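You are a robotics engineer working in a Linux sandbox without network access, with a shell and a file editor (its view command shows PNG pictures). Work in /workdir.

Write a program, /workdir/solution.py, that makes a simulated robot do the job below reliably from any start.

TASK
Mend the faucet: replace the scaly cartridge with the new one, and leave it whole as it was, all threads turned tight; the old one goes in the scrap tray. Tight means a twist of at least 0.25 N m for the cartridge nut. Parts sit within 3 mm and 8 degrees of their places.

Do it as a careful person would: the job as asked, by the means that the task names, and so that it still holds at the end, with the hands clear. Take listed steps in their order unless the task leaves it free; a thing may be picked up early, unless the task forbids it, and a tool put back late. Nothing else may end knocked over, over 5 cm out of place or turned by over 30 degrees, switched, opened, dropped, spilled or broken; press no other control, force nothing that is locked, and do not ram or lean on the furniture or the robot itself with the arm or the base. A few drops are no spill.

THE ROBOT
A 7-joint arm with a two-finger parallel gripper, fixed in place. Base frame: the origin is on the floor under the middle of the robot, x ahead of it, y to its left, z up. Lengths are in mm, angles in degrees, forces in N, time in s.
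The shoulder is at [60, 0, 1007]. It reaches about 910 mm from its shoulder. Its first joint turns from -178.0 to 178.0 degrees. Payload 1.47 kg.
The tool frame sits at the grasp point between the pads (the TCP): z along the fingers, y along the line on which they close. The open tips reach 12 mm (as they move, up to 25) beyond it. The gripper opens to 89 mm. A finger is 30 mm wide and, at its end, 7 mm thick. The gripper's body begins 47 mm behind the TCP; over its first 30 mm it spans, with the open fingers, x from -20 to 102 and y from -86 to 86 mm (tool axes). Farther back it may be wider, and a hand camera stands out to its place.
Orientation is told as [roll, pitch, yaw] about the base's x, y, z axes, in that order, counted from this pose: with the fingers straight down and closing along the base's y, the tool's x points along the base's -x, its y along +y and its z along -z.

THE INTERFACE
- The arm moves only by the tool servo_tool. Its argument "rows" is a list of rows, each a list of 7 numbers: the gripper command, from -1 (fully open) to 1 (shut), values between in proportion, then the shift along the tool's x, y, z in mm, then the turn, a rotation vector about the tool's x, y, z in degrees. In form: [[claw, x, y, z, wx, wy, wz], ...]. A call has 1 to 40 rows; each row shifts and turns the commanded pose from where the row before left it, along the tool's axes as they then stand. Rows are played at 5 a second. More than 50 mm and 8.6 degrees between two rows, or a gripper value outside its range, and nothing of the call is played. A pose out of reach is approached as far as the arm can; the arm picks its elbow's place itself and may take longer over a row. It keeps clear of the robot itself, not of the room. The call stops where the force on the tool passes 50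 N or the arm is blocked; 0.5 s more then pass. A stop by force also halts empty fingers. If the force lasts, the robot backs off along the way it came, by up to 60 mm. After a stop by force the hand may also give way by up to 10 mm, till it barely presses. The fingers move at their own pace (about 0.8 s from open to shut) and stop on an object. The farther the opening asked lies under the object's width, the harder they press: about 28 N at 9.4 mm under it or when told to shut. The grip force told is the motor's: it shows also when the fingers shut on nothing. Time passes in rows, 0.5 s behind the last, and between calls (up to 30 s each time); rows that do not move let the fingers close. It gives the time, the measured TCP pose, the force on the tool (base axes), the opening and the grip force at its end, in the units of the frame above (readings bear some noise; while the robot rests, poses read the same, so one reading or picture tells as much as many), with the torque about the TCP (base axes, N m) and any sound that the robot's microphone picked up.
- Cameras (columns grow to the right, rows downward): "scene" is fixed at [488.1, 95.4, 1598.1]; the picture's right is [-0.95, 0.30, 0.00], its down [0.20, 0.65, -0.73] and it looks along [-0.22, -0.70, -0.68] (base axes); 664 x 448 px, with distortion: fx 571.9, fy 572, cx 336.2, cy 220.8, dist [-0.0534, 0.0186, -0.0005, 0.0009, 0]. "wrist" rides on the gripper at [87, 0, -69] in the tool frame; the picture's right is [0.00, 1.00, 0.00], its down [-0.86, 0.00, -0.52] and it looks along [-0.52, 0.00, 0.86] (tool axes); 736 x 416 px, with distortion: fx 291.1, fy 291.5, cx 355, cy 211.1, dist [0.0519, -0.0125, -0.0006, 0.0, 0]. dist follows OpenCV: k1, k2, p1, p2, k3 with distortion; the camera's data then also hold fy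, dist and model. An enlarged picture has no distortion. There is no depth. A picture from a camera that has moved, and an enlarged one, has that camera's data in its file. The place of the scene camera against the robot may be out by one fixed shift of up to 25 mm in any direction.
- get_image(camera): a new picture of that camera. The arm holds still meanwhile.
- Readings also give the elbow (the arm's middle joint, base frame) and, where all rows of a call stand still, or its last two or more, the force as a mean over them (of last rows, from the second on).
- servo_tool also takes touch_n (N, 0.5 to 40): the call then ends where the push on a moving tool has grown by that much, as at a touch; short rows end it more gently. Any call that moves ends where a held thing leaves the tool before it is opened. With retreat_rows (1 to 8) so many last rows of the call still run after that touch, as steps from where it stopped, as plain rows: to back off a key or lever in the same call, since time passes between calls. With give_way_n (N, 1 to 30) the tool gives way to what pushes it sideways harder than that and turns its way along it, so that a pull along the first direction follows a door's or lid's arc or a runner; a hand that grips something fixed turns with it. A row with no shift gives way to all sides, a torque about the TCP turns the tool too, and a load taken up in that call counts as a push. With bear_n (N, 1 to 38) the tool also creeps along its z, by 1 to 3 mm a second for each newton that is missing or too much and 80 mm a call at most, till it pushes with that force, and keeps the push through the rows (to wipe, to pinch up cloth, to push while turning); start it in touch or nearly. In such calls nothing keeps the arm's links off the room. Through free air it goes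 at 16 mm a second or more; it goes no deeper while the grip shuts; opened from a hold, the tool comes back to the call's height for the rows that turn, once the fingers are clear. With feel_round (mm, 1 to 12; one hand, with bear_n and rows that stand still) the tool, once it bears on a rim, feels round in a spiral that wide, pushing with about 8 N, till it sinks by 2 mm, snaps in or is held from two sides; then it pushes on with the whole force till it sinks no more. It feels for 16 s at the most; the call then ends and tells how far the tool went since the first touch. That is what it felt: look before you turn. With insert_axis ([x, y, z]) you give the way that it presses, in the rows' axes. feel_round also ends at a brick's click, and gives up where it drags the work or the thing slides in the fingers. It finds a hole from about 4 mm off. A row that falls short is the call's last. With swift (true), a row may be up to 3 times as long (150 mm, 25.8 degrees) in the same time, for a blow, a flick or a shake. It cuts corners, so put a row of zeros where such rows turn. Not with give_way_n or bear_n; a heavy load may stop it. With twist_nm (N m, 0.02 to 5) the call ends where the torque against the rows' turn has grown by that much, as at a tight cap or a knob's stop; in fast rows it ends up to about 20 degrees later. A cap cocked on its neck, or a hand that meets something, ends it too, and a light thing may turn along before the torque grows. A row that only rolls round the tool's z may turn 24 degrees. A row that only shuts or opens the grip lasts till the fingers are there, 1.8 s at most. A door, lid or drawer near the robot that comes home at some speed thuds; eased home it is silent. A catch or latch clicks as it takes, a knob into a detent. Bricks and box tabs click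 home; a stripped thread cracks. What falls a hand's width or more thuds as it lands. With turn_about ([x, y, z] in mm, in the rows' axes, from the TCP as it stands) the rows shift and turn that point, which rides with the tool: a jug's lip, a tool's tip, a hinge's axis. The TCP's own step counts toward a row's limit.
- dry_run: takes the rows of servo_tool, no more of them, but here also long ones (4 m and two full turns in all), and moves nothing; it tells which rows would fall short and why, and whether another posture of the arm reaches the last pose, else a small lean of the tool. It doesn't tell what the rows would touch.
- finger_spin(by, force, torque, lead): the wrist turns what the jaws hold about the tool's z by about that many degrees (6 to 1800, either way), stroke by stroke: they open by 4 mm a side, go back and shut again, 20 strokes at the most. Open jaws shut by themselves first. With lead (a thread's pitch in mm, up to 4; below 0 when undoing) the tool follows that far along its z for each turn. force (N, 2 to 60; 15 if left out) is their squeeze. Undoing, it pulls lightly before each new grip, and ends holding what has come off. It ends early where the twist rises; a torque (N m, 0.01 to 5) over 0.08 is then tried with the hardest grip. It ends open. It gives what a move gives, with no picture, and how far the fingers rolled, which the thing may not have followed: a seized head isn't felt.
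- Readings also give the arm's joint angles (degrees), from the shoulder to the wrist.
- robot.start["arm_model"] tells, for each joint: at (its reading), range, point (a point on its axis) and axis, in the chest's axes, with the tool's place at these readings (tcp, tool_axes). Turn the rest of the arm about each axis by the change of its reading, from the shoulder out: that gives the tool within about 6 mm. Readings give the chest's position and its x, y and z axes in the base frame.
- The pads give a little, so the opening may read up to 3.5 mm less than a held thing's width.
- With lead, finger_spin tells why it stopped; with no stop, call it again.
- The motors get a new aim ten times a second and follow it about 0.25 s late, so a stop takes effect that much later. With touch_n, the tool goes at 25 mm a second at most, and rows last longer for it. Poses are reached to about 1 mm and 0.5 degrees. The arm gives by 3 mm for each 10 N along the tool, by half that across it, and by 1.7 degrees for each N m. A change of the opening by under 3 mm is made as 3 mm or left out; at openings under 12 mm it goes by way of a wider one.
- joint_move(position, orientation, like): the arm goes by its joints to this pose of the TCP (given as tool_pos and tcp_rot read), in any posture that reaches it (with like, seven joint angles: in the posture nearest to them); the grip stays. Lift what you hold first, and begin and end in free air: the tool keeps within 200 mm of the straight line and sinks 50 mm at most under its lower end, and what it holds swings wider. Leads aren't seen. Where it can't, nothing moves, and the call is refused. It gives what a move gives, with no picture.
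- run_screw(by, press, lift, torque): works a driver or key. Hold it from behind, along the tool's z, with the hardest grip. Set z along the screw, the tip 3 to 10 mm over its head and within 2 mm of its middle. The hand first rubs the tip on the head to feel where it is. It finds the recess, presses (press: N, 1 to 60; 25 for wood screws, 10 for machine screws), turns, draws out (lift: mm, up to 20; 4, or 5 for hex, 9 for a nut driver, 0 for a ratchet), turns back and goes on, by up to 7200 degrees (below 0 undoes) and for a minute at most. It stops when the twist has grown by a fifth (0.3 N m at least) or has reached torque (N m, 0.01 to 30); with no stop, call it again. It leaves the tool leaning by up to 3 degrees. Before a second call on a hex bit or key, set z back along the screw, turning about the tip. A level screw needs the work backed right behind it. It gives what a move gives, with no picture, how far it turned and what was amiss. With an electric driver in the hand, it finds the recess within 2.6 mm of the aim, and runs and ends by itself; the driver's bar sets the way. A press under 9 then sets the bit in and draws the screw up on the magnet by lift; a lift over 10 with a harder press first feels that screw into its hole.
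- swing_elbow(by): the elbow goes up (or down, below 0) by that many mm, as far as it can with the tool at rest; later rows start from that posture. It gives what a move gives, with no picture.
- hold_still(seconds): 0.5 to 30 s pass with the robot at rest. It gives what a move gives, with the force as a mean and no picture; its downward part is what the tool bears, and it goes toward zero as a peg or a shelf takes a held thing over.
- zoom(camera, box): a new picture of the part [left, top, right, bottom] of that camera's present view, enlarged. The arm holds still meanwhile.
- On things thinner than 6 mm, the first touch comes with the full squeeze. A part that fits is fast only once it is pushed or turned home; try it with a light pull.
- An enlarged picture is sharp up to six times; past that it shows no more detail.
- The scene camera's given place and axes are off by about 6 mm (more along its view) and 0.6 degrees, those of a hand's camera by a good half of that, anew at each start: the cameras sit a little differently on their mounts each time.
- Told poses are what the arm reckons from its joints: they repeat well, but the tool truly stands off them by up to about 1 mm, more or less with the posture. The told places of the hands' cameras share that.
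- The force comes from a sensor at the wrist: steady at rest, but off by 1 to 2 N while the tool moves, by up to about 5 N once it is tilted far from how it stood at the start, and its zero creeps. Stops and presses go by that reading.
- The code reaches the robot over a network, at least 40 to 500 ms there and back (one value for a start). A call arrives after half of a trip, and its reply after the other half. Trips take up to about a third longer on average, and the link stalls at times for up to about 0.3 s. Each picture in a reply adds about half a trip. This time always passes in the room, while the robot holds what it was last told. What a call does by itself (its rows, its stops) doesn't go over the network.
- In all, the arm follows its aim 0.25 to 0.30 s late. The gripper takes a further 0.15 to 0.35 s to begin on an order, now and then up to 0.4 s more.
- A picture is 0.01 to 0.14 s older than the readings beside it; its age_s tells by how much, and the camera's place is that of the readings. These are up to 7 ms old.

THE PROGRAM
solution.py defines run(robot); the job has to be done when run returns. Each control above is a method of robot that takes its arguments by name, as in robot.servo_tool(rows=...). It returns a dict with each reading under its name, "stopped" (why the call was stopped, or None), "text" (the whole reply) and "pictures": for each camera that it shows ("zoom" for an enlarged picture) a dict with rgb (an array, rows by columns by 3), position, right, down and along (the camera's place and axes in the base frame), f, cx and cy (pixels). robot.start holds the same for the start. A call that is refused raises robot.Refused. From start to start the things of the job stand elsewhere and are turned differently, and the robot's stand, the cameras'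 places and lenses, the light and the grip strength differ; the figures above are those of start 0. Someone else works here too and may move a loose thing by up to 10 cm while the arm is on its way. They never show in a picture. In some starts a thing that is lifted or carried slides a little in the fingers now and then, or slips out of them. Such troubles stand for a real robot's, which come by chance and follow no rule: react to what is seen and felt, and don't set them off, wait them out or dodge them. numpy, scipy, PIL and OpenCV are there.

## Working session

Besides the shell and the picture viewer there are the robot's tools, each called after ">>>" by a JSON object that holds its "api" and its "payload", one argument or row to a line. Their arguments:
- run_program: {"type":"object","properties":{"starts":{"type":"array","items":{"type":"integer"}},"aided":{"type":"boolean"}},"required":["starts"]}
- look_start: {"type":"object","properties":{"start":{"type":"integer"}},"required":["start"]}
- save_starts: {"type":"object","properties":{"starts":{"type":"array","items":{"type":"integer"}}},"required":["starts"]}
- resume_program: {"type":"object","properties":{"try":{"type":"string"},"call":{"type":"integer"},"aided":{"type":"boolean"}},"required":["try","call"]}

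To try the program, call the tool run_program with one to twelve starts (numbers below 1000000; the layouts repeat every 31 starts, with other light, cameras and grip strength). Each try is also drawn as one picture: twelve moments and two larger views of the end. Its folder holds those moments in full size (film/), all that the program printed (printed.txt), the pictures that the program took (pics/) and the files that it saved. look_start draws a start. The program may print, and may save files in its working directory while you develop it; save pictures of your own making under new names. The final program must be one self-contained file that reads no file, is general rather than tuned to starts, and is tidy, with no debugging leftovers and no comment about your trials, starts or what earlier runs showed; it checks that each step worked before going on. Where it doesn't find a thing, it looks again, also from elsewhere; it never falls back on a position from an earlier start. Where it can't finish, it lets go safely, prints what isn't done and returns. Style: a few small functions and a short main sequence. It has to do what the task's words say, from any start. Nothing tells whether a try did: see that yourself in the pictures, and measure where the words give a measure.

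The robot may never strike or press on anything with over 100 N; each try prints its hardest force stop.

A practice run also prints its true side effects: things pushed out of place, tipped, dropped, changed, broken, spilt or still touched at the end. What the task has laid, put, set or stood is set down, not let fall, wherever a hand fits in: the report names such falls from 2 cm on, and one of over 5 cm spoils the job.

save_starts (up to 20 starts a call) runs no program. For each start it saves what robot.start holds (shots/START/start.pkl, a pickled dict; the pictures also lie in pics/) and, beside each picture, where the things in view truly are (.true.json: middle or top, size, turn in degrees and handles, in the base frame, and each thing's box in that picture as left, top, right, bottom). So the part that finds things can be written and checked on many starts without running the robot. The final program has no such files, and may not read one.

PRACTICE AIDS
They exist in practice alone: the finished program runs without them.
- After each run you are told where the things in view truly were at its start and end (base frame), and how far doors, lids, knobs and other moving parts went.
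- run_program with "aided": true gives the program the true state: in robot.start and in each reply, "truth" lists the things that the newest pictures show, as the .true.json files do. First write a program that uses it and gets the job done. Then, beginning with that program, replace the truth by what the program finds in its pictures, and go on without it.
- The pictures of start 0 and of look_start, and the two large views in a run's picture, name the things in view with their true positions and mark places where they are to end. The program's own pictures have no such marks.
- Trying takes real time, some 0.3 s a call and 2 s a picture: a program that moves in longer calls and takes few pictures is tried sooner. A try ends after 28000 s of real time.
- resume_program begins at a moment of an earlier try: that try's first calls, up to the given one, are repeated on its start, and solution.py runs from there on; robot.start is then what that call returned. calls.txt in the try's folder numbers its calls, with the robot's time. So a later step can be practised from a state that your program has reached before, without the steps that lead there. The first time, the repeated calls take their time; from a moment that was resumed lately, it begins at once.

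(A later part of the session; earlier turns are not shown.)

>>> {"api": "run_program", "payload": {
  "starts": [72,73,74,76,77,79,80,82,83,84],
  "aided": true
}}

```text
start 72: the program ran to its end; ended at 950 s after 400 calls; force stops 0; side effects: mixer dome on the floor; picture: runs/033_start72/film.png
truly, at the start (base frame, mm): new cartridge middle [528.0, -299.0, 860.0], turned 138.0 degrees; faucet handle middle [599.0, -369.0, 983.0], turned -135.0 degrees; cover ring middle [576.0, -392.0, 960.0], turned -135.0 degrees; mixer scrap top [442.0, -493.0, 824.0], turned -173.0 degrees
truly, at the end (base frame, mm): new cartridge middle [589.0, -432.0, 950.0], turned 142.0 degrees; faucet handle middle [708.0, -206.0, 834.0], turned -141.0 degrees; cartridge nut middle [589.0, -432.0, 953.0], turned -118.0 degrees; scaly cartridge middle [443.0, -490.0, 864.0], turned -141.0 degrees; mixer scrap top [442.0, -493.0, 824.0], turned -173.0 degrees; scrap tray middle [442.0, -493.0, 831.0], turned -173.0 degrees; hair dryer middle [691.0, -721.0, 853.0], turned -135.0 degrees; hair dryer switch middle [659.0, -761.0, 872.0], slid to 0.0 (shut 0.0, open 18.0); sprung arm of the tongs middle [622.0, -578.0, 828.0], turned to 12.0 degrees (shut 0.0, open 12.0); towel tongs middle [613.0, -549.0, 828.0], turned -135.0 degrees
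truly, parts that move: sprung arm of the tongs turns from 0 (shut) to 12 (open) degrees: 12 at the start, 12 to 12 on the way, 12 at the end; straightener arm turns from -9 (shut) to 0 (open) degrees: -9 at the start, -9 to -9 on the way, -9 at the end; makeup mirror head turns from 0 (shut) to 35 (open) degrees: -0 at the start, -0 to -0 on the way, -0 at the end; right bench drawer slides from 0 (shut) to 400 (open) mm: 0 at the start, 0 to 0 on the way, 0 at the end; hair dryer switch slides from 0 (shut) to 18 (open) mm: 0 at the start, 0 to 0 on the way, 0 at the end; wax warmer dial turns from 0 (shut) to 180 (open) degrees: 0 at the start, 0 to 0 on the way, 0 at the end
Stopped: the cover ring was not found. Not done: snap the cover ring on; put the handle on; see that the old cartridge is still in the tray
3 troubles

start 73: the program ran to its end; ended at 747 s after 326 calls; force stops 0; side effects: none; picture: runs/033_start73/film.png
truly, at the start (base frame, mm): new cartridge middle [432.0, -376.0, 860.0], turned 132.0 degrees; faucet handle middle [529.0, -440.0, 983.0], turned -135.0 degrees; cover ring middle [506.0, -463.0, 960.0], turned -135.0 degrees; mixer scrap top [355.0, -566.0, 824.0], turned -165.0 degrees
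truly, at the end (base frame, mm): faucet handle middle [528.0, -440.0, 984.0], turned -135.0 degrees; cover ring middle [506.0, -463.0, 960.0], turned 122.0 degrees; scaly cartridge middle [352.0, -565.0, 864.0], turned -85.0 degrees; mixer scrap top [355.0, -566.0, 824.0], turned -165.0 degrees; scrap tray middle [355.0, -566.0, 831.0], turned -165.0 degrees; spare faucet body middle [526.0, -443.0, 886.0], turned -135.0 degrees; towel tongs middle [542.0, -620.0, 828.0], turned -135.0 degrees; sprung arm of the tongs middle [551.0, -649.0, 828.0], turned to 12.0 degrees (shut 0.0, open 12.0); lipstick cap middle [686.0, -502.0, 871.0], turned -135.0 degrees; lipstick middle [686.0, -502.0, 853.0], turned -135.0 degrees; makeup sponge middle [746.0, -463.0, 834.0]
truly, parts that move: sprung arm of the tongs turns from 0 (shut) to 12 (open) degrees: 12 at the start, 12 to 12 on the way, 12 at the end; straightener arm turns from -9 (shut) to 0 (open) degrees: -9 at the start, -9 to -9 on the way, -9 at the end; makeup mirror head turns from 0 (shut) to 35 (open) degrees: -0 at the start, -0 to -0 on the way, -0 at the end; hair dryer switch slides from 0 (shut) to 18 (open) mm: 0 at the start, 0 to 0 on the way, 0 at the end
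The faucet is mended and the old cartridge is in the scrap tray.
3 troubles

start 74: the program ran to its end; ended at 764 s after 344 calls; force stops 0; side effects: none; picture: runs/033_start74/film.png
truly, at the start (base frame, mm): new cartridge middle [393.0, -424.0, 860.0], turned 108.0 degrees; faucet handle middle [564.0, -405.0, 983.0], turned -135.0 degrees; cover ring middle [541.0, -428.0, 960.0], turned -135.0 degrees; mixer scrap top [468.0, -575.0, 824.0], turned 27.0 degrees
truly, at the end (base frame, mm): faucet handle middle [564.0, -405.0, 984.0], turned -134.0 degrees; cover ring middle [541.0, -428.0, 960.0], turned -148.0 degrees; scaly cartridge middle [466.0, -574.0, 864.0], turned -163.0 degrees; mixer scrap top [469.0, -576.0, 824.0], turned 27.0 degrees; scrap tray middle [469.0, -576.0, 831.0], turned 27.0 degrees; towel tongs middle [578.0, -585.0, 828.0], turned -135.0 degrees; sprung arm of the tongs middle [586.0, -614.0, 828.0], turned to 12.0 degrees (shut 0.0, open 12.0); spare faucet body middle [561.0, -407.0, 886.0], turned -135.0 degrees; hair dryer middle [656.0, -756.0, 853.0], turned -135.0 degrees; lipstick cap middle [721.0, -467.0, 871.0], turned -135.0 degrees; hair dryer switch middle [624.0, -797.0, 872.0], slid to 0.0 (shut 0.0, open 18.0); lipstick middle [721.0, -467.0, 853.0], turned -135.0 degrees; right bench drawer middle [575.0, -500.0, 669.0], slid to 0.0 (shut 0.0, open 400.0); straightener arm middle [794.0, -646.0, 872.0], turned to -9.0 degrees (shut -9.0, open 0.0); makeup sponge middle [781.0, -428.0, 834.0]; hair straightener middle [808.0, -659.0, 837.0], turned -135.0 degrees
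truly, parts that move: sprung arm of the tongs turns from 0 (shut) to 12 (open) degrees: 12 at the start, 12 to 12 on the way, 12 at the end; straightener arm turns from -9 (shut) to 0 (open) degrees: -9 at the start, -9 to -9 on the way, -9 at the end; right bench drawer slides from 0 (shut) to 400 (open) mm: 0 at the start, 0 to 0 on the way, 0 at the end; hair dryer switch slides from 0 (shut) to 18 (open) mm: 0 at the start, 0 to 0 on the way, 0 at the end
The faucet is mended and the old cartridge is in the scrap tray.
3 troubles

start 76: the program ran to its end; ended at 646 s after 262 calls; force stops 0; side effects: bench lipstick was pushed out of place; picture: runs/033_start76/film.png
truly, at the start (base frame, mm): new cartridge middle [381.0, -335.0, 860.0], turned -62.0 degrees; faucet handle middle [529.0, -299.0, 983.0], turned -135.0 degrees; cover ring middle [506.0, -322.0, 960.0], turned -135.0 degrees; mixer scrap top [363.0, -470.0, 824.0], turned -66.0 degrees; spare faucet body middle [526.0, -301.0, 886.0], turned -135.0 degrees
truly, at the end (base frame, mm): faucet handle middle [528.0, -298.0, 983.0], turned -134.0 degrees; cover ring middle [506.0, -322.0, 960.0], turned -126.0 degrees; scaly cartridge middle [363.0, -469.0, 864.0], turned -164.0 degrees; mixer scrap top [363.0, -470.0, 824.0], turned -66.0 degrees; scrap tray middle [363.0, -470.0, 831.0], turned -66.0 degrees; towel tongs middle [541.0, -482.0, 828.0], turned -136.0 degrees; sprung arm of the tongs middle [549.0, -511.0, 828.0], turned to 12.0 degrees (shut 0.0, open 12.0); spare faucet body middle [526.0, -301.0, 886.0], turned -134.0 degrees; hair dryer middle [621.0, -650.0, 853.0], turned -135.0 degrees; hair dryer switch middle [588.0, -691.0, 872.0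], slid to 0.0 (shut 0.0, open 18.0); lipstick cap middle [701.0, -371.0, 871.0], turned 159.0 degrees; lipstick middle [701.0, -371.0, 853.0], turned 159.0 degrees; right bench drawer middle [539.0, -394.0, 669.0], slid to 0.0 (shut 0.0, open 400.0); straightener arm middle [759.0, -540.0, 872.0], turned to -9.0 degrees (shut -9.0, open 0.0); makeup sponge middle [746.0, -322.0, 834.0]
truly, parts that move: sprung arm of the tongs turns from 0 (shut) to 12 (open) degrees: 12 at the start, 12 to 12 on the way, 12 at the end; straightener arm turns from -9 (shut) to 0 (open) degrees: -9 at the start, -9 to -9 on the way, -9 at the end; makeup mirror head turns from 0 (shut) to 35 (open) degrees: -0 at the start, -0 to -0 on the way, -0 at the end; right bench drawer slides from 0 (shut) to 400 (open) mm: 0 at the start, 0 to 0 on the way, 0 at the end; hair dryer switch slides from 0 (shut) to 18 (open) mm: 0 at the start, 0 to 0 on the way, 0 at the end; mirror light key slides from 0 (shut) to 3 (open) mm: -0 at the start, -0 to -0 on the way, -0 at the end
The faucet is mended and the old cartridge is in the scrap tray.
2 troubles

start 77: the program ran to its end; ended at 582 s after 255 calls; force stops 0; side effects: none; picture: runs/033_start77/film.png
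truly, at the start (base frame, mm): new cartridge middle [432.0, -477.0, 860.0], turned -171.0 degrees; faucet handle middle [564.0, -405.0, 983.0], turned -135.0 degrees; cover ring middle [541.0, -428.0, 960.0], turned -135.0 degrees; mixer scrap top [332.0, -517.0, 824.0], turned 48.0 degrees
truly, at the end (base frame, mm): faucet handle middle [564.0, -404.0, 983.0], turned -135.0 degrees; cover ring middle [541.0, -428.0, 960.0], turned -146.0 degrees; scaly cartridge middle [330.0, -515.0, 864.0], turned -130.0 degrees; mixer scrap top [332.0, -517.0, 824.0], turned 48.0 degrees; scrap tray middle [332.0, -517.0, 831.0], turned 48.0 degrees; spare faucet body middle [561.0, -407.0, 886.0], turned -135.0 degrees; towel tongs middle [578.0, -585.0, 828.0], turned -135.0 degrees; sprung arm of the tongs middle [586.0, -614.0, 828.0], turned to 12.0 degrees (shut 0.0, open 12.0); hair dryer middle [656.0, -756.0, 853.0], turned -135.0 degrees; lipstick cap middle [721.0, -467.0, 871.0], turned -135.0 degrees; hair dryer switch middle [624.0, -797.0, 872.0], slid to 0.0 (shut 0.0, open 18.0)
truly, parts that move: sprung arm of the tongs turns from 0 (shut) to 12 (open) degrees: 12 at the start, 12 to 12 on the way, 12 at the end; straightener arm turns from -9 (shut) to 0 (open) degrees: -9 at the start, -9 to -9 on the way, -9 at the end; makeup mirror head turns from 0 (shut) to 35 (open) degrees: -0 at the start, -0 to -0 on the way, -0 at the end; hair dryer switch slides from 0 (shut) to 18 (open) mm: 0 at the start, 0 to 0 on the way, 0 at the end
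The faucet is mended and the old cartridge is in the scrap tray.
3 troubles

start 79: the program ran to its end; ended at 844 s after 340 calls; force stops 0; side effects: mixer handle was dropped, not set down; mixer worn was dropped, not set down; picture: runs/033_start79/film.png
truly, at the start (base frame, mm): new cartridge middle [364.0, -413.0, 860.0], turned 146.0 degrees; faucet handle middle [493.0, -334.0, 983.0], turned -135.0 degrees; cover ring middle [470.0, -357.0, 960.0], turned -135.0 degrees; mixer scrap top [319.0, -524.0, 824.0], turned -127.0 degrees; spare faucet body middle [491.0, -337.0, 886.0], turned -135.0 degrees
truly, at the end (base frame, mm): new cartridge middle [471.0, -357.0, 950.0], turned 159.0 degrees; faucet handle middle [597.0, -369.0, 834.0], turned -162.0 degrees; cover ring middle [470.0, -357.0, 960.0], turned -109.0 degrees; scaly cartridge middle [320.0, -527.0, 864.0], turned 128.0 degrees; mixer scrap top [319.0, -524.0, 824.0], turned -127.0 degrees; lipstick cap middle [651.0, -396.0, 871.0], turned -136.0 degrees; spare faucet body middle [491.0, -337.0, 886.0], turned -135.0 degrees; lipstick middle [651.0, -396.0, 853.0], turned -136.0 degrees; makeup sponge middle [711.0, -357.0, 834.0]; towel tongs middle [514.0, -519.0, 828.0], turned -139.0 degrees; sprung arm of the tongs middle [520.0, -549.0, 828.0], turned to 12.0 degrees (shut 0.0, open 12.0); face cream lid middle [785.0, -459.0, 866.0], turned -135.0 degrees; face cream jar middle [785.0, -459.0, 844.0], turned -135.0 degrees; straightener arm middle [724.0, -575.0, 872.0], turned to -9.0 degrees (shut -9.0, open 0.0); hair dryer middle [585.0, -685.0, 853.0], turned -135.0 degrees; hair straightener middle [737.0, -589.0, 837.0], turned -135.0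 degrees
truly, parts that move: sprung arm of the tongs turns from 0 (shut) to 12 (open) degrees: 12 at the start, 12 to 12 on the way, 12 at the end; straightener arm turns from -9 (shut) to 0 (open) degrees: -9 at the start, -9 to -9 on the way, -9 at the end; right bench drawer slides from 0 (shut) to 400 (open) mm: 0 at the start, 0 to 0 on the way, 0 at the end; hair dryer switch slides from 0 (shut) to 18 (open) mm: 0 at the start, 0 to 0 on the way, 0 at the end
Stopped: there is no room to grip the handle. Not done: put the handle on; see that the old cartridge is still in the tray
14 troubles

start 80: the program ran to its end; ended at 1221 s after 503 calls; force stops 0; side effects: none; picture: runs/033_start80/film.png
truly, at the start (base frame, mm): new cartridge middle [309.0, -477.0, 860.0], turned 35.0 degrees; faucet handle middle [458.0, -511.0, 983.0], turned -135.0 degrees; cover ring middle [435.0, -534.0, 960.0], turned -135.0 degrees; mixer scrap top [314.0, -636.0, 824.0], turned 66.0 degrees; spare faucet body middle [455.0, -513.0, 886.0], turned -135.0 degrees; scrap tray middle [314.0, -636.0, 831.0], turned 66.0 degrees
truly, at the end (base frame, mm): new cartridge middle [434.0, -534.0, 950.0], turned 48.0 degrees; faucet handle middle [593.0, -463.0, 837.0], turned -81.0 degrees; cartridge nut middle [435.0, -534.0, 953.0], turned -48.0 degrees; cover ring middle [675.0, -306.0, 828.0], turned 19.0 degrees; scaly cartridge middle [313.0, -634.0, 864.0], turned -158.0 degrees; mixer scrap top [314.0, -636.0, 824.0], turned 66.0 degrees; makeup sponge middle [675.0, -534.0, 834.0]; spare faucet body middle [455.0, -513.0, 886.0], turned -135.0 degrees; lipstick cap middle [615.0, -573.0, 871.0], turned -135.0 degrees; lipstick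 middle [615.0, -573.0, 853.0], turned -135.0 degrees; wax pot middle [791.0, -468.0, 864.0], turned -155.0 degrees; nail polish cap middle [884.0, -318.0, 858.0], turned -135.0 degrees; nail polish bottle middle [884.0, -318.0, 837.0], turned -135.0 degrees; face cream lid middle [750.0, -636.0, 866.0], turned -135.0 degrees; face cream jar middle [750.0, -636.0, 844.0], turned -135.0 degrees; gel nail tip middle [960.0, -370.0, 849.0], turned -135.0 degrees
truly, parts that move: sprung arm of the tongs turns from 0 (shut) to 12 (open) degrees: 12 at the start, 12 to 12 on the way, 12 at the end; straightener arm turns from -9 (shut) to 0 (open) degrees: -9 at the start, -9 to -9 on the way, -9 at the end; makeup mirror head turns from 0 (shut) to 35 (open) degrees: -0 at the start, -0 to -0 on the way, -0 at the end; hair dryer switch slides from 0 (shut) to 18 (open) mm: 0 at the start, 0 to 0 on the way, 0 at the end
Stopped: the cover ring slipped out of the fingers. Not done: snap the cover ring on; put the handle on; see that the old cartridge is still in the tray
6 troubles

start 82: the program ran to its end; ended at 599 s after 240 calls; force stops 0; side effects: none; picture: runs/033_start82/film.png
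truly, at the start (base frame, mm): new cartridge middle [341.0, -453.0, 860.0], turned -145.0 degrees; faucet handle middle [493.0, -405.0, 983.0], turned -135.0 degrees; cover ring middle [470.0, -428.0, 960.0], turned -135.0 degrees; mixer scrap top [375.0, -566.0, 824.0], turned -65.0 degrees; spare faucet body middle [491.0, -407.0, 886.0], turned -135.0 degrees; scrap tray middle [375.0, -566.0, 831.0], turned -65.0 degrees
truly, at the end (base frame, mm): faucet handle middle [492.0, -404.0, 983.0], turned -133.0 degrees; cover ring middle [470.0, -428.0, 960.0], turned -121.0 degrees; scaly cartridge middle [375.0, -566.0, 864.0], turned -150.0 degrees; mixer scrap top [375.0, -566.0, 824.0], turned -65.0 degrees; scrap tray middle [375.0, -566.0, 831.0], turned -65.0 degrees; towel tongs middle [507.0, -585.0, 828.0], turned -135.0 degrees; sprung arm of the tongs middle [516.0, -614.0, 828.0], turned to 12.0 degrees (shut 0.0, open 12.0); spare faucet body middle [491.0, -407.0, 886.0], turned -135.0 degrees; hair dryer middle [585.0, -756.0, 853.0], turned -135.0 degrees; hair dryer switch middle [553.0, -797.0, 872.0], slid to 0.0 (shut 0.0, open 18.0); lipstick cap middle [651.0, -467.0, 871.0], turned -135.0 degrees; lipstick middle [651.0, -467.0, 853.0], turned -135.0 degrees; right bench drawer middle [504.0, -500.0, 669.0], slid to 0.0 (shut 0.0, open 400.0); straightener arm middle [724.0, -646.0, 872.0], turned to -9.0 degrees (shut -9.0, open 0.0); makeup sponge middle [711.0, -428.0, 834.0]; hair straightener middle [737.0, -659.0, 837.0], turned -135.0 degrees
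truly, parts that move: sprung arm of the tongs turns from 0 (shut) to 12 (open) degrees: 12 at the start, 12 to 12 on the way, 12 at the end; straightener arm turns from -9 (shut) to 0 (open) degrees: -9 at the start, -9 to -9 on the way, -9 at the end; right bench drawer slides from 0 (shut) to 400 (open) mm: 0 at the start, 0 to 0 on the way, 0 at the end; hair dryer switch slides from 0 (shut) to 18 (open) mm: 0 at the start, 0 to 0 on the way, 0 at the end
The faucet is mended and the old cartridge is in the scrap tray.
3 troubles

start 83: the program ran to its end; ended at 1180 s after 506 calls; force stops 0; side effects: none; picture: runs/033_start83/film.png
truly, at the start (base frame, mm): new cartridge middle [267.0, -380.0, 860.0], turned -111.0 degrees; faucet handle middle [423.0, -405.0, 983.0], turned -135.0 degrees; cover ring middle [400.0, -428.0, 960.0], turned -135.0 degrees; mixer scrap top [257.0, -543.0, 824.0], turned -140.0 degrees
truly, at the end (base frame, mm): new cartridge middle [399.0, -428.0, 950.0], turned -98.0 degrees; faucet handle middle [491.0, -391.0, 864.0], turned -101.0 degrees; cartridge nut middle [400.0, -428.0, 953.0], turned -172.0 degrees; cover ring middle [652.0, -297.0, 828.0], turned -4.0 degrees; scaly cartridge middle [256.0, -543.0, 864.0], turned -159.0 degrees; mixer scrap top [257.0, -543.0, 824.0], turned -140.0 degrees; lipstick cap middle [580.0, -467.0, 871.0], turned -135.0 degrees; makeup sponge middle [640.0, -428.0, 834.0]; spare faucet body middle [420.0, -407.0, 886.0], turned -135.0 degrees; lipstick middle [580.0, -467.0, 853.0], turned -135.0 degrees; wax pot middle [755.0, -362.0, 864.0], turned -155.0 degrees; nail polish cap middle [849.0, -212.0, 858.0], turned -135.0 degrees; nail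 polish bottle middle [849.0, -212.0, 837.0], turned -135.0 degrees; face cream lid middle [714.0, -530.0, 866.0], turned -135.0 degrees; face cream jar middle [714.0, -530.0, 844.0], turned -135.0 degrees; wax warmer dial middle [865.0, -433.0, 857.0], turned to 0.0 degrees (shut 0.0, open 180.0)
truly, parts that move: sprung arm of the tongs turns from 0 (shut) to 12 (open) degrees: 12 at the start, 12 to 12 on the way, 12 at the end; straightener arm turns from -9 (shut) to 0 (open) degrees: -9 at the start, -9 to -9 on the way, -9 at the end; makeup mirror head turns from 0 (shut) to 35 (open) degrees: -0 at the start, -0 to -0 on the way, -0 at the end; hair dryer switch slides from 0 (shut) to 18 (open) mm: 0 at the start, 0 to 0 on the way, 0 at the end; wax warmer dial turns from 0 (shut) to 180 (open) degrees: 0 at the start, 0 to 0 on the way, 0 at the end
Stopped: the cover ring slipped out of the fingers. Not done: snap the cover ring on; put the handle on; see that the old cartridge is still in the tray
3 troubles

start 84: the program ran to its end; ended at 685 s after 276 calls; force stops 0; side effects: none; picture: runs/033_start84/film.png
truly, at the start (base frame, mm): new cartridge middle [471.0, -520.0, 860.0], turned -22.0 degrees; faucet handle middle [599.0, -369.0, 983.0], turned -135.0 degrees; cover ring middle [576.0, -392.0, 960.0], turned -135.0 degrees; mixer scrap top [402.0, -433.0, 824.0], turned -95.0 degrees
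truly, at the end (base frame, mm): faucet handle middle [599.0, -369.0, 983.0], turned -134.0 degrees; cover ring middle [576.0, -392.0, 960.0], turned 170.0 degrees; scaly cartridge middle [405.0, -433.0, 864.0], turned -136.0 degrees; mixer scrap top [402.0, -433.0, 824.0], turned -95.0 degrees; scrap tray middle [402.0, -433.0, 831.0], turned -95.0 degrees; spare faucet body middle [596.0, -372.0, 886.0], turned -135.0 degrees; towel tongs middle [613.0, -549.0, 828.0], turned -135.0 degrees
truly, parts that move: sprung arm of the tongs turns from 0 (shut) to 12 (open) degrees: 12 at the start, 12 to 12 on the way, 12 at the end; hair dryer switch slides from 0 (shut) to 18 (open) mm: 0 at the start, 0 to 0 on the way, 0 at the end; makeup mirror head turns from 0 (shut) to 35 (open) degrees: -0 at the start, -0 to -0 on the way, -0 at the end; straightener arm turns from -9 (shut) to 0 (open) degrees: -9 at the start, -9 to -9 on the way, -9 at the end
The faucet is mended and the old cartridge is in the scrap tray.
3 troubles
```

```bash
cd /workdir; ls; wc -l src/*.py; ls dev; cat dev/ev.sh dev/lg.sh dev/mk.sh
```

```text
dev
pics
runs
shots
solution.py
src
start0
  167 src/a_core.py
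   96 src/b_view.py
   93 src/c_arm.py
   84 src/d_survey.py
  154 src/e_model.py
   95 src/f_parts.py
   91 src/g_counter.py
  235 src/h_job.py
  415 src/i_hands.py
 1430 total
a1.py
base.py
bench.py
bias.py
colstat.py
colstat2.py
drop.py
e1.py
e10.py
e11.py
e2.py
e3.py
e4.py
e5.py
e6.py
e7.py
e8.py
e9.py
ed.py
ev.sh
fitshape.py
fitslab.py
fitslab2.py
lg.sh
lib.py
mc.py
mk.sh
mont.py
overlap.py
seatstat.py
show.py
slips.py
spy.py
t1.py
t2.py
troub.py
unused.py
why.py
# events of runs: drops, troubles, searches, and measures that needed a scan or found a crooked part
for r in "$@"; do echo "== $r"; awk '/leads/ {next} /DROP|TROUBLE|obstacle|feel_round|t[1-9][0-9]*. unwind/ {print; next} /False first/ {f++; next} /measure ->/ { if ($0 !~ / n1 / || $0 !~ /true slant [0-5]$/) {print (f ? "(" f " misses) " : "") $0; f=0} }' /workdir/runs/$r/log.txt | sed 's/ \+/ /g; s/\[ /[/g; s/ \]/]/g; s/measure -> the //; s/tool_pos.*since the first touch://; s/| stopped in row 2//; s/; the commanded.*//; s/: it sank and.*//; s/ t[0-9]*\]/]/; s/TROUBLE in/!!/' | cut -c1-150 | awk '{k=$0; sub(/^[^ ]* /,"",k); if (k ~ /^!!/ && c[k]++ >1) next; print}'; done
# usage: lg.sh run from to  (compact log)
awk -v a=$2 -v b=$3 '{n=substr($1,2)+0; if(n>=a&&n<=b) print}' /workdir/runs/$1/log.txt | grep -v "^\S* \S* \(reach_for\|let_go\|find \|recover\)" | sed 's/ \+/ /g; s/\[ /[/g; s/ \]/]/g' | if [ -z "$4" ]; then grep -v "go ->.*[0-9] *$"; else cat; fi | cut -c1-190
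cd /workdir; cat src/*.py dev/spy.py "$@" > solution.py; (cd /tmp; python -c "import runpy; runpy.run_path('/workdir/solution.py')")
```

```bash
cd /workdir; cat src/i_hands.py
```

```text
# ---------------------------------------------------------------- handling the parts

Grip = namedtuple('Grip', 'tool span opening fault')


def lean_for(grasp):
    """The tool's lean at which a part that is held like this stands upright."""
    return (np.degrees(np.arctan2(grasp[0, 2], -grasp[2, 2])) + 110) % 360 - 110


def grips(part):
    """Tool poses in which the pads would close on a part in any attitude.

    Each comes with the width there, with how much higher it may be taken, and with a handicap for second choices.
    """
    axis, has_lever = part.pose[:3, 2], part.period == 360
    waists = part.waists if part.lies else [9] * bool(90 < slant(part.pose) < 168)
    for lean in (0, -10, 10, -22, 22, -35, 35):
        for waist, yaw, roll in product(waists, (0, 180), (0, -25, 25, -40, 40)):
            across = shift(*apply(part.pose, waist * UP)) @ turn(roll, 0, heading(axis) + yaw) @ turn(0, lean)
            span = part.span(waist)
            yield across @ FINGERS_DOWN @ shift(z=9 - finger_reach(span)), span, 6, 15 * part.waists.index(waist)
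        if not part.lies:
            end, span, slack = ((shift(z=part.zone[0]), part.width, np.ptp(part.zone) - 6) if axis[2] > 0
                                else (shift(z=10.5) @ turn(180, 0, 90 * has_lever), part.span(9), 5))
            for yaw in (0, 25, 155, 180, 205, 335) if has_lever else range(0, 360, part.period or 15):
                along = part.pose @ end @ turn(0, lean, yaw) @ FINGERS_DOWN
                yield (along @ shift(np.clip(lean / 3, -10, 10), 0, -finger_reach(span)), span, slack,
                       10 * (has_lever and yaw % 180 > 0))


def likeness(tool, other):
    """Near 1 for two tool poses that put the fingers in the same places, near 0 for others."""
    gap = np.linalg.norm(place(tool) - place(other)) + 30 * np.linalg.norm(tool[:3, 2] - other[:3, 2])
    return np.exp(-(gap + 30 * np.linalg.norm(np.cross(tool[:3, 1], other[:3, 1]))) / 12)


class Fitter(Bench):
    """The steps of the job."""

    def plan_grip(self, part, *without):
        """The best grip on a part, with the opening to come down with and with how much the hand lacks room there."""
        known = self.counter.relief(self.bodies(part, *without), clutter=False)
        near = self.counter.relief(self.bodies(part, *without), 12)
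        plans = []
        for (tool, span, slack, handicap), play in product(grips(part), (16, 8)):
            opening = round(span + play)
            hand = hand_points(opening) + (0, 0, finger_reach(span) - finger_reach(opening))
            lift = max(0, self.counter.lift(known, apply(tool, hand)) + 2)
            tool = raised(tool, lift)
            points = apply(tool, hand)
            fault = (max(0, lift - slack) + max(0, stretch(tool)) + max(0, abs(swing_of(tool)) - MOST_SWING)
                     + 20 * part.shape.contains(apply(inv(part.pose), points)).any())
            crowding = (lift - play + 0.3 * min(self.counter.lift(near, points), 40)
                        + 4 * np.sqrt((self.counter.clutter[self.counter.cells(points)] > points[:, 2]).sum()))
            cost = 100 * fault + crowding + handicap + self.awkwardness(part, tool)
            plans.append((-cost, Grip(tool, span, opening, fault)))
        return best_first(plans)[0][1]

    def awkwardness(self, part, tool):
        """How ill a grip suits: if it is crooked, a strain on the arm, gives a poor view or has failed before."""
        lean, swing = lean_for(inv(tool) @ part.pose), swing_of(tool)
        eye = place(raised(tool @ self.arm.camera, 50))
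        return (0.6 * abs(lean) + 3 * abs(lean - np.clip(lean, *LEANS)) + 30 * abs(tool[2, 1])
                + 0.1 * max(0, stretch(raised(tool, 60))) + 0.03 * (abs(swing - swing_of(self.arm.tool)) + abs(swing))
                + 80 * part.is_vague(part.pose, eye - part.middle)
                - 4 * (part is self.handle) * tool[:3, 0] @ part.pose[:3, 0]
                + 200 * sum(likeness(tool, failed) for failed in self.failed_grips))

    def obstacle(self, part):
        """The nearest loose part that is in the way of a grip on this one."""
        loose = [other for other in self.parts
                 if other is not part and other.pose is not None and not self.on_faucet(other)]
        fault = self.plan_grip(part).fault
        for other in sorted(loose, key=lambda other: np.linalg.norm(other.middle - part.middle)):
            if self.plan_grip(part, other).fault < fault - 1 and self.plan_grip(other).fault < TOLERABLE:
                return other
        raise Trouble(f'there is no room to grip {part.name}')

    def hover(self, part, tool):
        """A tool pose raised till the fingertips are over a part and the hand is over the clutter."""
        points = apply(tool, hand_points(round(part.span(9) + 16)))
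        over_part = part.corners()[:, 2].max() + 18 - points[:, 2].min()
        return within_reach(raised(tool, max(0, over_part, self.counter.lift(self.counter.clutter, points))))

    def inspect(self, part):
        """Takes a close look at a part from where it would be gripped; tells whether it is there."""
        grip = self.plan_grip(part)
        self.travel(self.hover(part, grip.tool))
        self.arm.grip(max(grip.span, part.width) + 30)
        if self.on_faucet(part):
            self.track_faucet(self.arm.look())
        view = self.arm.look(part.middle, 25 + 0.35 * part.shape.height)
        if self.on_faucet(part):
            self.measure_faucet(view, part)
        return self.measure(part, view)

    def find(self, part):
        """Measures a part's pose from close by, after a search if it is no longer where it was."""
        if part.pose is not None:
            if self.inspect(part):
                return
            part.lose()
        if not any(self.inspect(part) for _ in chain(self.leads(part), self.leads(part))):
            raise Missing(f'{part.name} was not found')

    def reach_for(self, part, above=0.0):
        """Closes the fingers on a part that has just been found."""
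        tool, self.span, opening, fault = self.plan_grip(part)
        if fault >= TOLERABLE:
            raise Trouble(f'there is no room to grip {part.name}')
        tool, hover = raised(tool, above), self.hover(part, tool)
        self.arm.grip(opening)
        if np.linalg.norm(hover - self.arm.tool) > 10 or abs(swing_of(hover) - swing_of(self.arm.tool)) > 20:
            self.travel(hover)
        self.go(hover, raised(tool, hover[2, 3] - tool[2, 3]))
        self.go(tool, step=5, touch_n=8)
        is_down = self.arm.tool[2, 3] < tool[2, 3] + 9
        if is_down:
            self.arm.grip(0)
        if not (is_down and -6 < self.arm.opening - self.span < 7):
            self.failed_grips.append(tool)
            raise Trouble(f'the fingers did not get hold of {part.name}')

    def take(self, part):
        """Grips a part, unscrews it if need be, and lifts it clear."""
        self.reach_for(part)
        self.grasp = inv(self.arm.tool) @ part.pose
        if part is self.nut and self.is_seated(part):
            self.unscrew()
        self.held, part.pose = part, self.arm.tool @ self.grasp
        if self.on_faucet(part):
            way, lift = part.pose[:3, 2], self.faucet_top() - part.corners()[:, 2].min()
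        else:
            self.slide_clear()
            way, lift = UP, self.counter.lift(self.counter.relief(self.bodies(), 3, clutter=False), part.corners())
        self.go(within_reach(shift(*way * (max(lift, 0) + 10)) @ self.arm.tool), step=15)

    def slide_clear(self):
        """Moves the held part sideways, if it is so near the faucet that it cannot be lifted straight up."""
        start = raised(self.arm.tool, 3)
        points = apply(start, self.load_points())
        relief = self.counter.relief([self.faucet.body], 8, clutter=False)
        ways = [turn(yaw=yaw)[:3, 0] for yaw in range(0, 360, 15)]
        for distance in range(0, 140, 7):
            hits = [sum(shape.contains(apply(inv(pose), points + distance * way), 1).sum()
                        for shape, pose in self.bodies()) for way in ways]
            ways = [way for way, count in zip(ways, hits) if count <= min(hits)]
            way = min(ways, key=lambda way: self.counter.lift(relief, points + distance * way))
            if self.counter.lift(relief, points + distance * way) < SLAB_TOP + 5:
                if distance:
                    self.go(start, within_reach(shift(*distance * way) @ start), step=8, touch_n=10)
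                return

    def height_of(self, part):
        return part.pose[2, 3] - self.faucet.pose[2, 3]

    def faucet_top(self):
        return max(thing.corners()[:, 2].max() for thing in (self.faucet, *self.mounted()))

    def unscrew(self):
        stop = self.arm.spin(by=-1500, lead=-THREAD_PITCH)
        if 'come off' not in stop:
            raise Trouble(f'the cartridge nut did not come off ({stop})')
        self.arm.grip(0)

    def check_grasp(self):
        """Measures how the held part sits in the fingers, as it may have slid; gives the view."""
        part = self.held
        view = self.arm.look(part.middle - 8 * UP, 30 + 0.25 * part.shape.height)
        if self.measure(part, view):
            self.grasp = inv(self.arm.tool) @ part.pose
        return view

    def lower(self, tool):
        """Comes down to a pose till the load rests; tells how far above the pose that was."""
        self.go(raised(tool, -5), step=3, touch_n=4)
        return self.arm.tool[2, 3] - tool[2, 3]

    def let_go(self):
        """Opens the fingers and draws them up clear of whatever was between them."""
        part, self.held = self.held, None
        self.arm.grip(min(89, max(self.arm.opening, 25) + 14))
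        back = self.arm.tool @ shift(z=-35 if part is None or slant(part.pose) > 10 else 0)
        self.go(within_reach(back), within_reach(back) if part is None else self.hover(part, back), step=10)

    def standing(self, point, swing):
        """The tool pose that sets the held part down at a point, as upright as the hand can bring it."""
        tool = tool_at(point, swing, np.clip(lean_for(self.grasp), *LEANS))
        pose = tool @ self.grasp
        offset = point - apply(pose, self.held.shape.middle)
        lowest = min(self.held.corners(pose)[:, 2].min(), apply(tool, self.load_points())[:, 2].min())
        return shift(*offset[:2], point[2] - lowest) @ tool

    def free_spot(self):
        """The tool pose for setting the held part down with room around it, away from the edge and near at hand."""
        counter, load = self.counter, self.load_points()
        room, wide = counter.room(counter.relief(self.bodies())), counter.relief(self.bodies(), 20)

        def crowding(points):
            cells = counter.cells(points)
            return 150 * np.exp(-room[cells] / 20) + 150 * np.exp(-counter.edge[cells] / 45)

        spots = counter.points[::5, ::5].reshape(-1, 3)
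        far = np.maximum(0, np.hypot(*(spots - SHOULDER)[:, :2].T) - 665)
        costs = 3 * far + 0.08 * (np.linalg.norm(spots - place(self.faucet.pose), axis=1)
                                  + np.linalg.norm((spots - self.held.middle)[:, :2], axis=1))
        plans = []
        for k, swing in product(np.argsort(costs + 2 * crowding(spots))[:25], range(-120, 121, 30)):
            tool = self.standing(spots[k], swing)
            faults = (max(0, counter.lift(wide, apply(tool, load))) + max(0, stretch(raised(tool, 20)))
                      + max(0, abs(swing) - 135 + 1.3 * min(lean_for(self.grasp), LEANS[1])))
            cost = crowding(self.held.corners(tool @ self.grasp)).max() + 0.05 * abs(swing - swing_of(self.arm.tool))
            plans.append((costs[k] + cost + 10 * faults, tool))
        return min(plans, key=lambda plan: plan[0])[1]

    def set_aside(self):
        """Sets the held part down on a free spot of the counter, upright if possible."""
        self.check_grasp()
        tool = self.free_spot()
        self.travel(raised(tool, 22))
        self.check_grasp()
        tool = self.standing(self.held.middle * (1, 1, 0) + self.counter.level * UP, swing_of(tool))
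        self.go(raised(tool, 10), step=10)
        self.lower(tool)
        self.let_go()

    def discard(self):
        """Sets the held part down in the tray, or aside for a new grip if it sits too crooked in the fingers."""
        self.check_grasp()
        if abs(lean_for(self.grasp)) > 30:
            return self.set_aside()
        for _ in range(3):
            spot, relief = place(self.tray.pose) + 4 * UP, self.counter.relief(self.bodies(self.tray), 15)
            tool = min((within_reach(raised(self.standing(spot, swing), 40)) for swing in range(-120, 121, 30)),
                       key=lambda tool: max(0, self.counter.lift(relief, apply(tool, self.load_points())) + 40)
                       + 0.05 * abs(swing_of(tool) - swing_of(self.arm.tool)))
            foot = apply(tool @ self.grasp, self.held.shape.middle / 2)
            tool = within_reach(shift(*(spot - foot)[:2]) @ tool)
            self.travel(tool)
            if not self.see_tray(self.arm.look()):
                self.set_aside()
                return self.find_tray()
            if np.linalg.norm(place(self.tray.pose)[:2] - spot[:2]) < 14:
                break
        self.lower(raised(tool, spot[2] - self.held.corners(tool @ self.grasp)[:, 2].min() - 5))
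        self.let_go()

    def seating(self, part):
        """The tool pose that holds a part on its seat, with the wrist turned as little as may be."""
        seat = raised(self.seat(part), THREAD_START - part.seat if part is self.nut else 0)
        if part is self.handle:
            return seat @ turn(yaw=self.handle_turn) @ inv(self.grasp)
        present = heading((inv(seat) @ part.pose)[:3, 0])
        tools = [seat @ turn(yaw=present + yaw) @ inv(self.grasp) for yaw in range(0, 360, 15)]
        return min(tools, key=lambda tool: abs(swing_of(tool) - swing_of(self.arm.tool))
                   + 5 * max(0, abs(swing_of(tool)) - 100) + 20 * max(0, stretch(raised(tool, 60))))

    def mount(self):
        """Brings the held part onto its seat, or sets it aside if it sits too crooked in the fingers for that."""
        part = self.held
        self.check_grasp()
        for attempt in range(4):
            tool = self.seating(part)
            clear = self.faucet_top() + 8 - (tool @ self.grasp)[2, 3]
            relief = self.counter.relief([thing.body for thing in (self.faucet, *self.mounted())])
            short = max(0, self.counter.lift(relief, apply(tool, hand_points(round(part.width + 6)))) + 1.5)
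            if abs(lean_for(self.grasp)) > 25 or short > 16 or stretch(raised(tool, clear)) > 8:
                break
            if attempt == 0:
                self.travel(raised(tool, clear))
                self.track_faucet(self.arm.look())
            else:
                self.go(raised(tool, clear), step=10)
            self.measure_faucet(self.check_grasp(), part)
            error = place(inv(self.seat(part)) @ part.pose)
            if np.hypot(*error[:2]) <= 3 and slant(part.pose) <= 4 and self.insert(clear, short):
                return
        self.set_aside()

    def insert(self, clear, short):
        """Lowers the held part from a clear height to its seat, but for what the fingers fall short, and lets go.

        Tells whether it went in; if it did not, it is lifted again.
        """
        part, tool = self.held, self.seating(self.held)
        self.go(raised(tool, clear - 3), step=5)
        if self.lower(raised(tool, short + 5 if short > 3 else 0)) > 4:
            self.arm.feel_round()
        if self.arm.tool[2, 3] >= tool[2, 3] + short + 4:
            self.go(raised(self.arm.tool, tool[2, 3] + clear - self.arm.tool[2, 3]), step=10)
            return False
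        self.let_go()
        part.pose = tool @ self.grasp
        return True

    # ------------------------------------------------------------ steps with their checks

    def is_off(self, part):
        return part.middle[2] < self.counter.level + 80

    def in_tray(self, part):
        x, y, z = apply(inv(self.tray.pose), part.middle)
        return abs(x) < 42 and abs(y) < 38 and z < 55

    def is_seated(self, part):
        offset = inv(self.seat(part)) @ part.pose
        highest = 4.5 + (THREAD_START - part.seat if part is self.nut else 0)
        turned = abs(wrap(heading(offset[:3, 0]) - self.handle_turn)) if part is self.handle else 0
        return np.hypot(*offset[:2, 3]) < 2.8 and -4 < offset[2, 3] < highest and slant(offset) < 6 and turned < 4

    def transfer(self, part, deliver, done):
        """Tells whether a part is seen where it belongs; if not, takes it there or makes room to do so."""
        self.find(part)
        if done(part):
            return True
        if self.plan_grip(part).fault >= TOLERABLE:
            part, deliver = self.obstacle(part), self.set_aside
            self.find(part)
        self.take(part)
        deliver()
        return False

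    def prepare(self):
        self.set_up()
        self.find(self.new)
        self.counter.forget(self.new.body, 30)
        return True

    def take_off(self, part):
        return self.transfer(part, self.set_aside, self.is_off)

    def scrap(self, part):
        return self.transfer(part, self.discard, self.in_tray)

    def put_on(self, part):
        return self.transfer(part, self.mount, self.is_seated)

    def screw_on(self, nut):
        """Puts the nut on and screws it down till it takes well over the twist that counts as tight."""
        if not self.put_on(nut):
            return False
        self.reach_for(nut, 1)
        tight = 'torque asked for' in self.arm.spin(by=900, lead=THREAD_PITCH, torque=0.4)
        nut.pose = raised(nut.pose, nut.seat - self.height_of(nut))
        self.let_go()
        self.find(nut)
        return tight and self.is_seated(nut) and self.height_of(nut) < nut.seat + 3

    def snap_on(self, ring):
        """Puts the cover ring on and pushes it home with the fingertips: till it snaps in, or three times firmly."""
        for force in (24, 30, 36):
            if not self.put_on(ring):
                return False
            top = ring.corners()[:, 2].max()
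            tool = tool_at(ring.middle * (1, 1, 0) + (top + finger_reach(31)) * UP, swing_of(self.arm.tool))
            self.go(raised(tool, 18))
            self.arm.grip(31)
            self.go(raised(tool, 4), step=10)
            self.go(raised(tool, -32), step=1.5, touch_n=force)
            snapped = 'snap' in self.arm.reply['text']
            self.go(raised(tool, 40), step=15)
            if snapped:
                return True
        return self.put_on(ring)

    def recover(self):
        """Frees the hand after a step that failed. A load is set down on a free spot, or else right where it is."""
        with suppress(Trouble):
            if self.held:
                return self.set_aside()
        with suppress(Trouble):
            if self.held:
                self.lower(raised(self.arm.tool, self.counter.level - self.held.corners()[:, 2].min()))
        with suppress(Trouble):
            self.let_go()

    def persist(self, step, *things):
        """Repeats a step till it tells that it is done. Gives the reason if that never happens."""
        reason = 'it did not hold'
        for _ in range(12):
            try:
                if step(*things):
                    return None
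            except (Trouble, self.arm.robot.Refused) as trouble:
                reason = trouble
                self.recover()
            except Missing as missing:
                return missing
        return reason


def run(robot):
    fitter = Fitter(Arm(robot))
    handle, ring, nut, old, new = fitter.parts
    steps = [('find the faucet, the scrap tray and the new cartridge', fitter.prepare),
             ('take off the handle', fitter.take_off, handle),
             ('take off the cover ring', fitter.take_off, ring),
             ('unscrew the cartridge nut', fitter.take_off, nut),
             ('put the old cartridge in the tray', fitter.scrap, old),
             ('put in the new cartridge', fitter.put_on, new),
             ('screw the nut tight', fitter.screw_on, nut),
             ('snap the cover ring on', fitter.snap_on, ring),
             ('put the handle on', fitter.put_on, handle),
             ('see that the old cartridge is still in the tray', fitter.scrap, old)]
    for k, (_, *step) in enumerate(steps):
        reason = fitter.persist(*step)
        if reason:
            print(f'Stopped: {reason}. Not done:', '; '.join(name for name, *_ in steps[k:]))
            break
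    else:
        print('The faucet is mended and the old cartridge is in the scrap tray.')
    fitter.arm.move(raised(fitter.arm.tool, 70))
```

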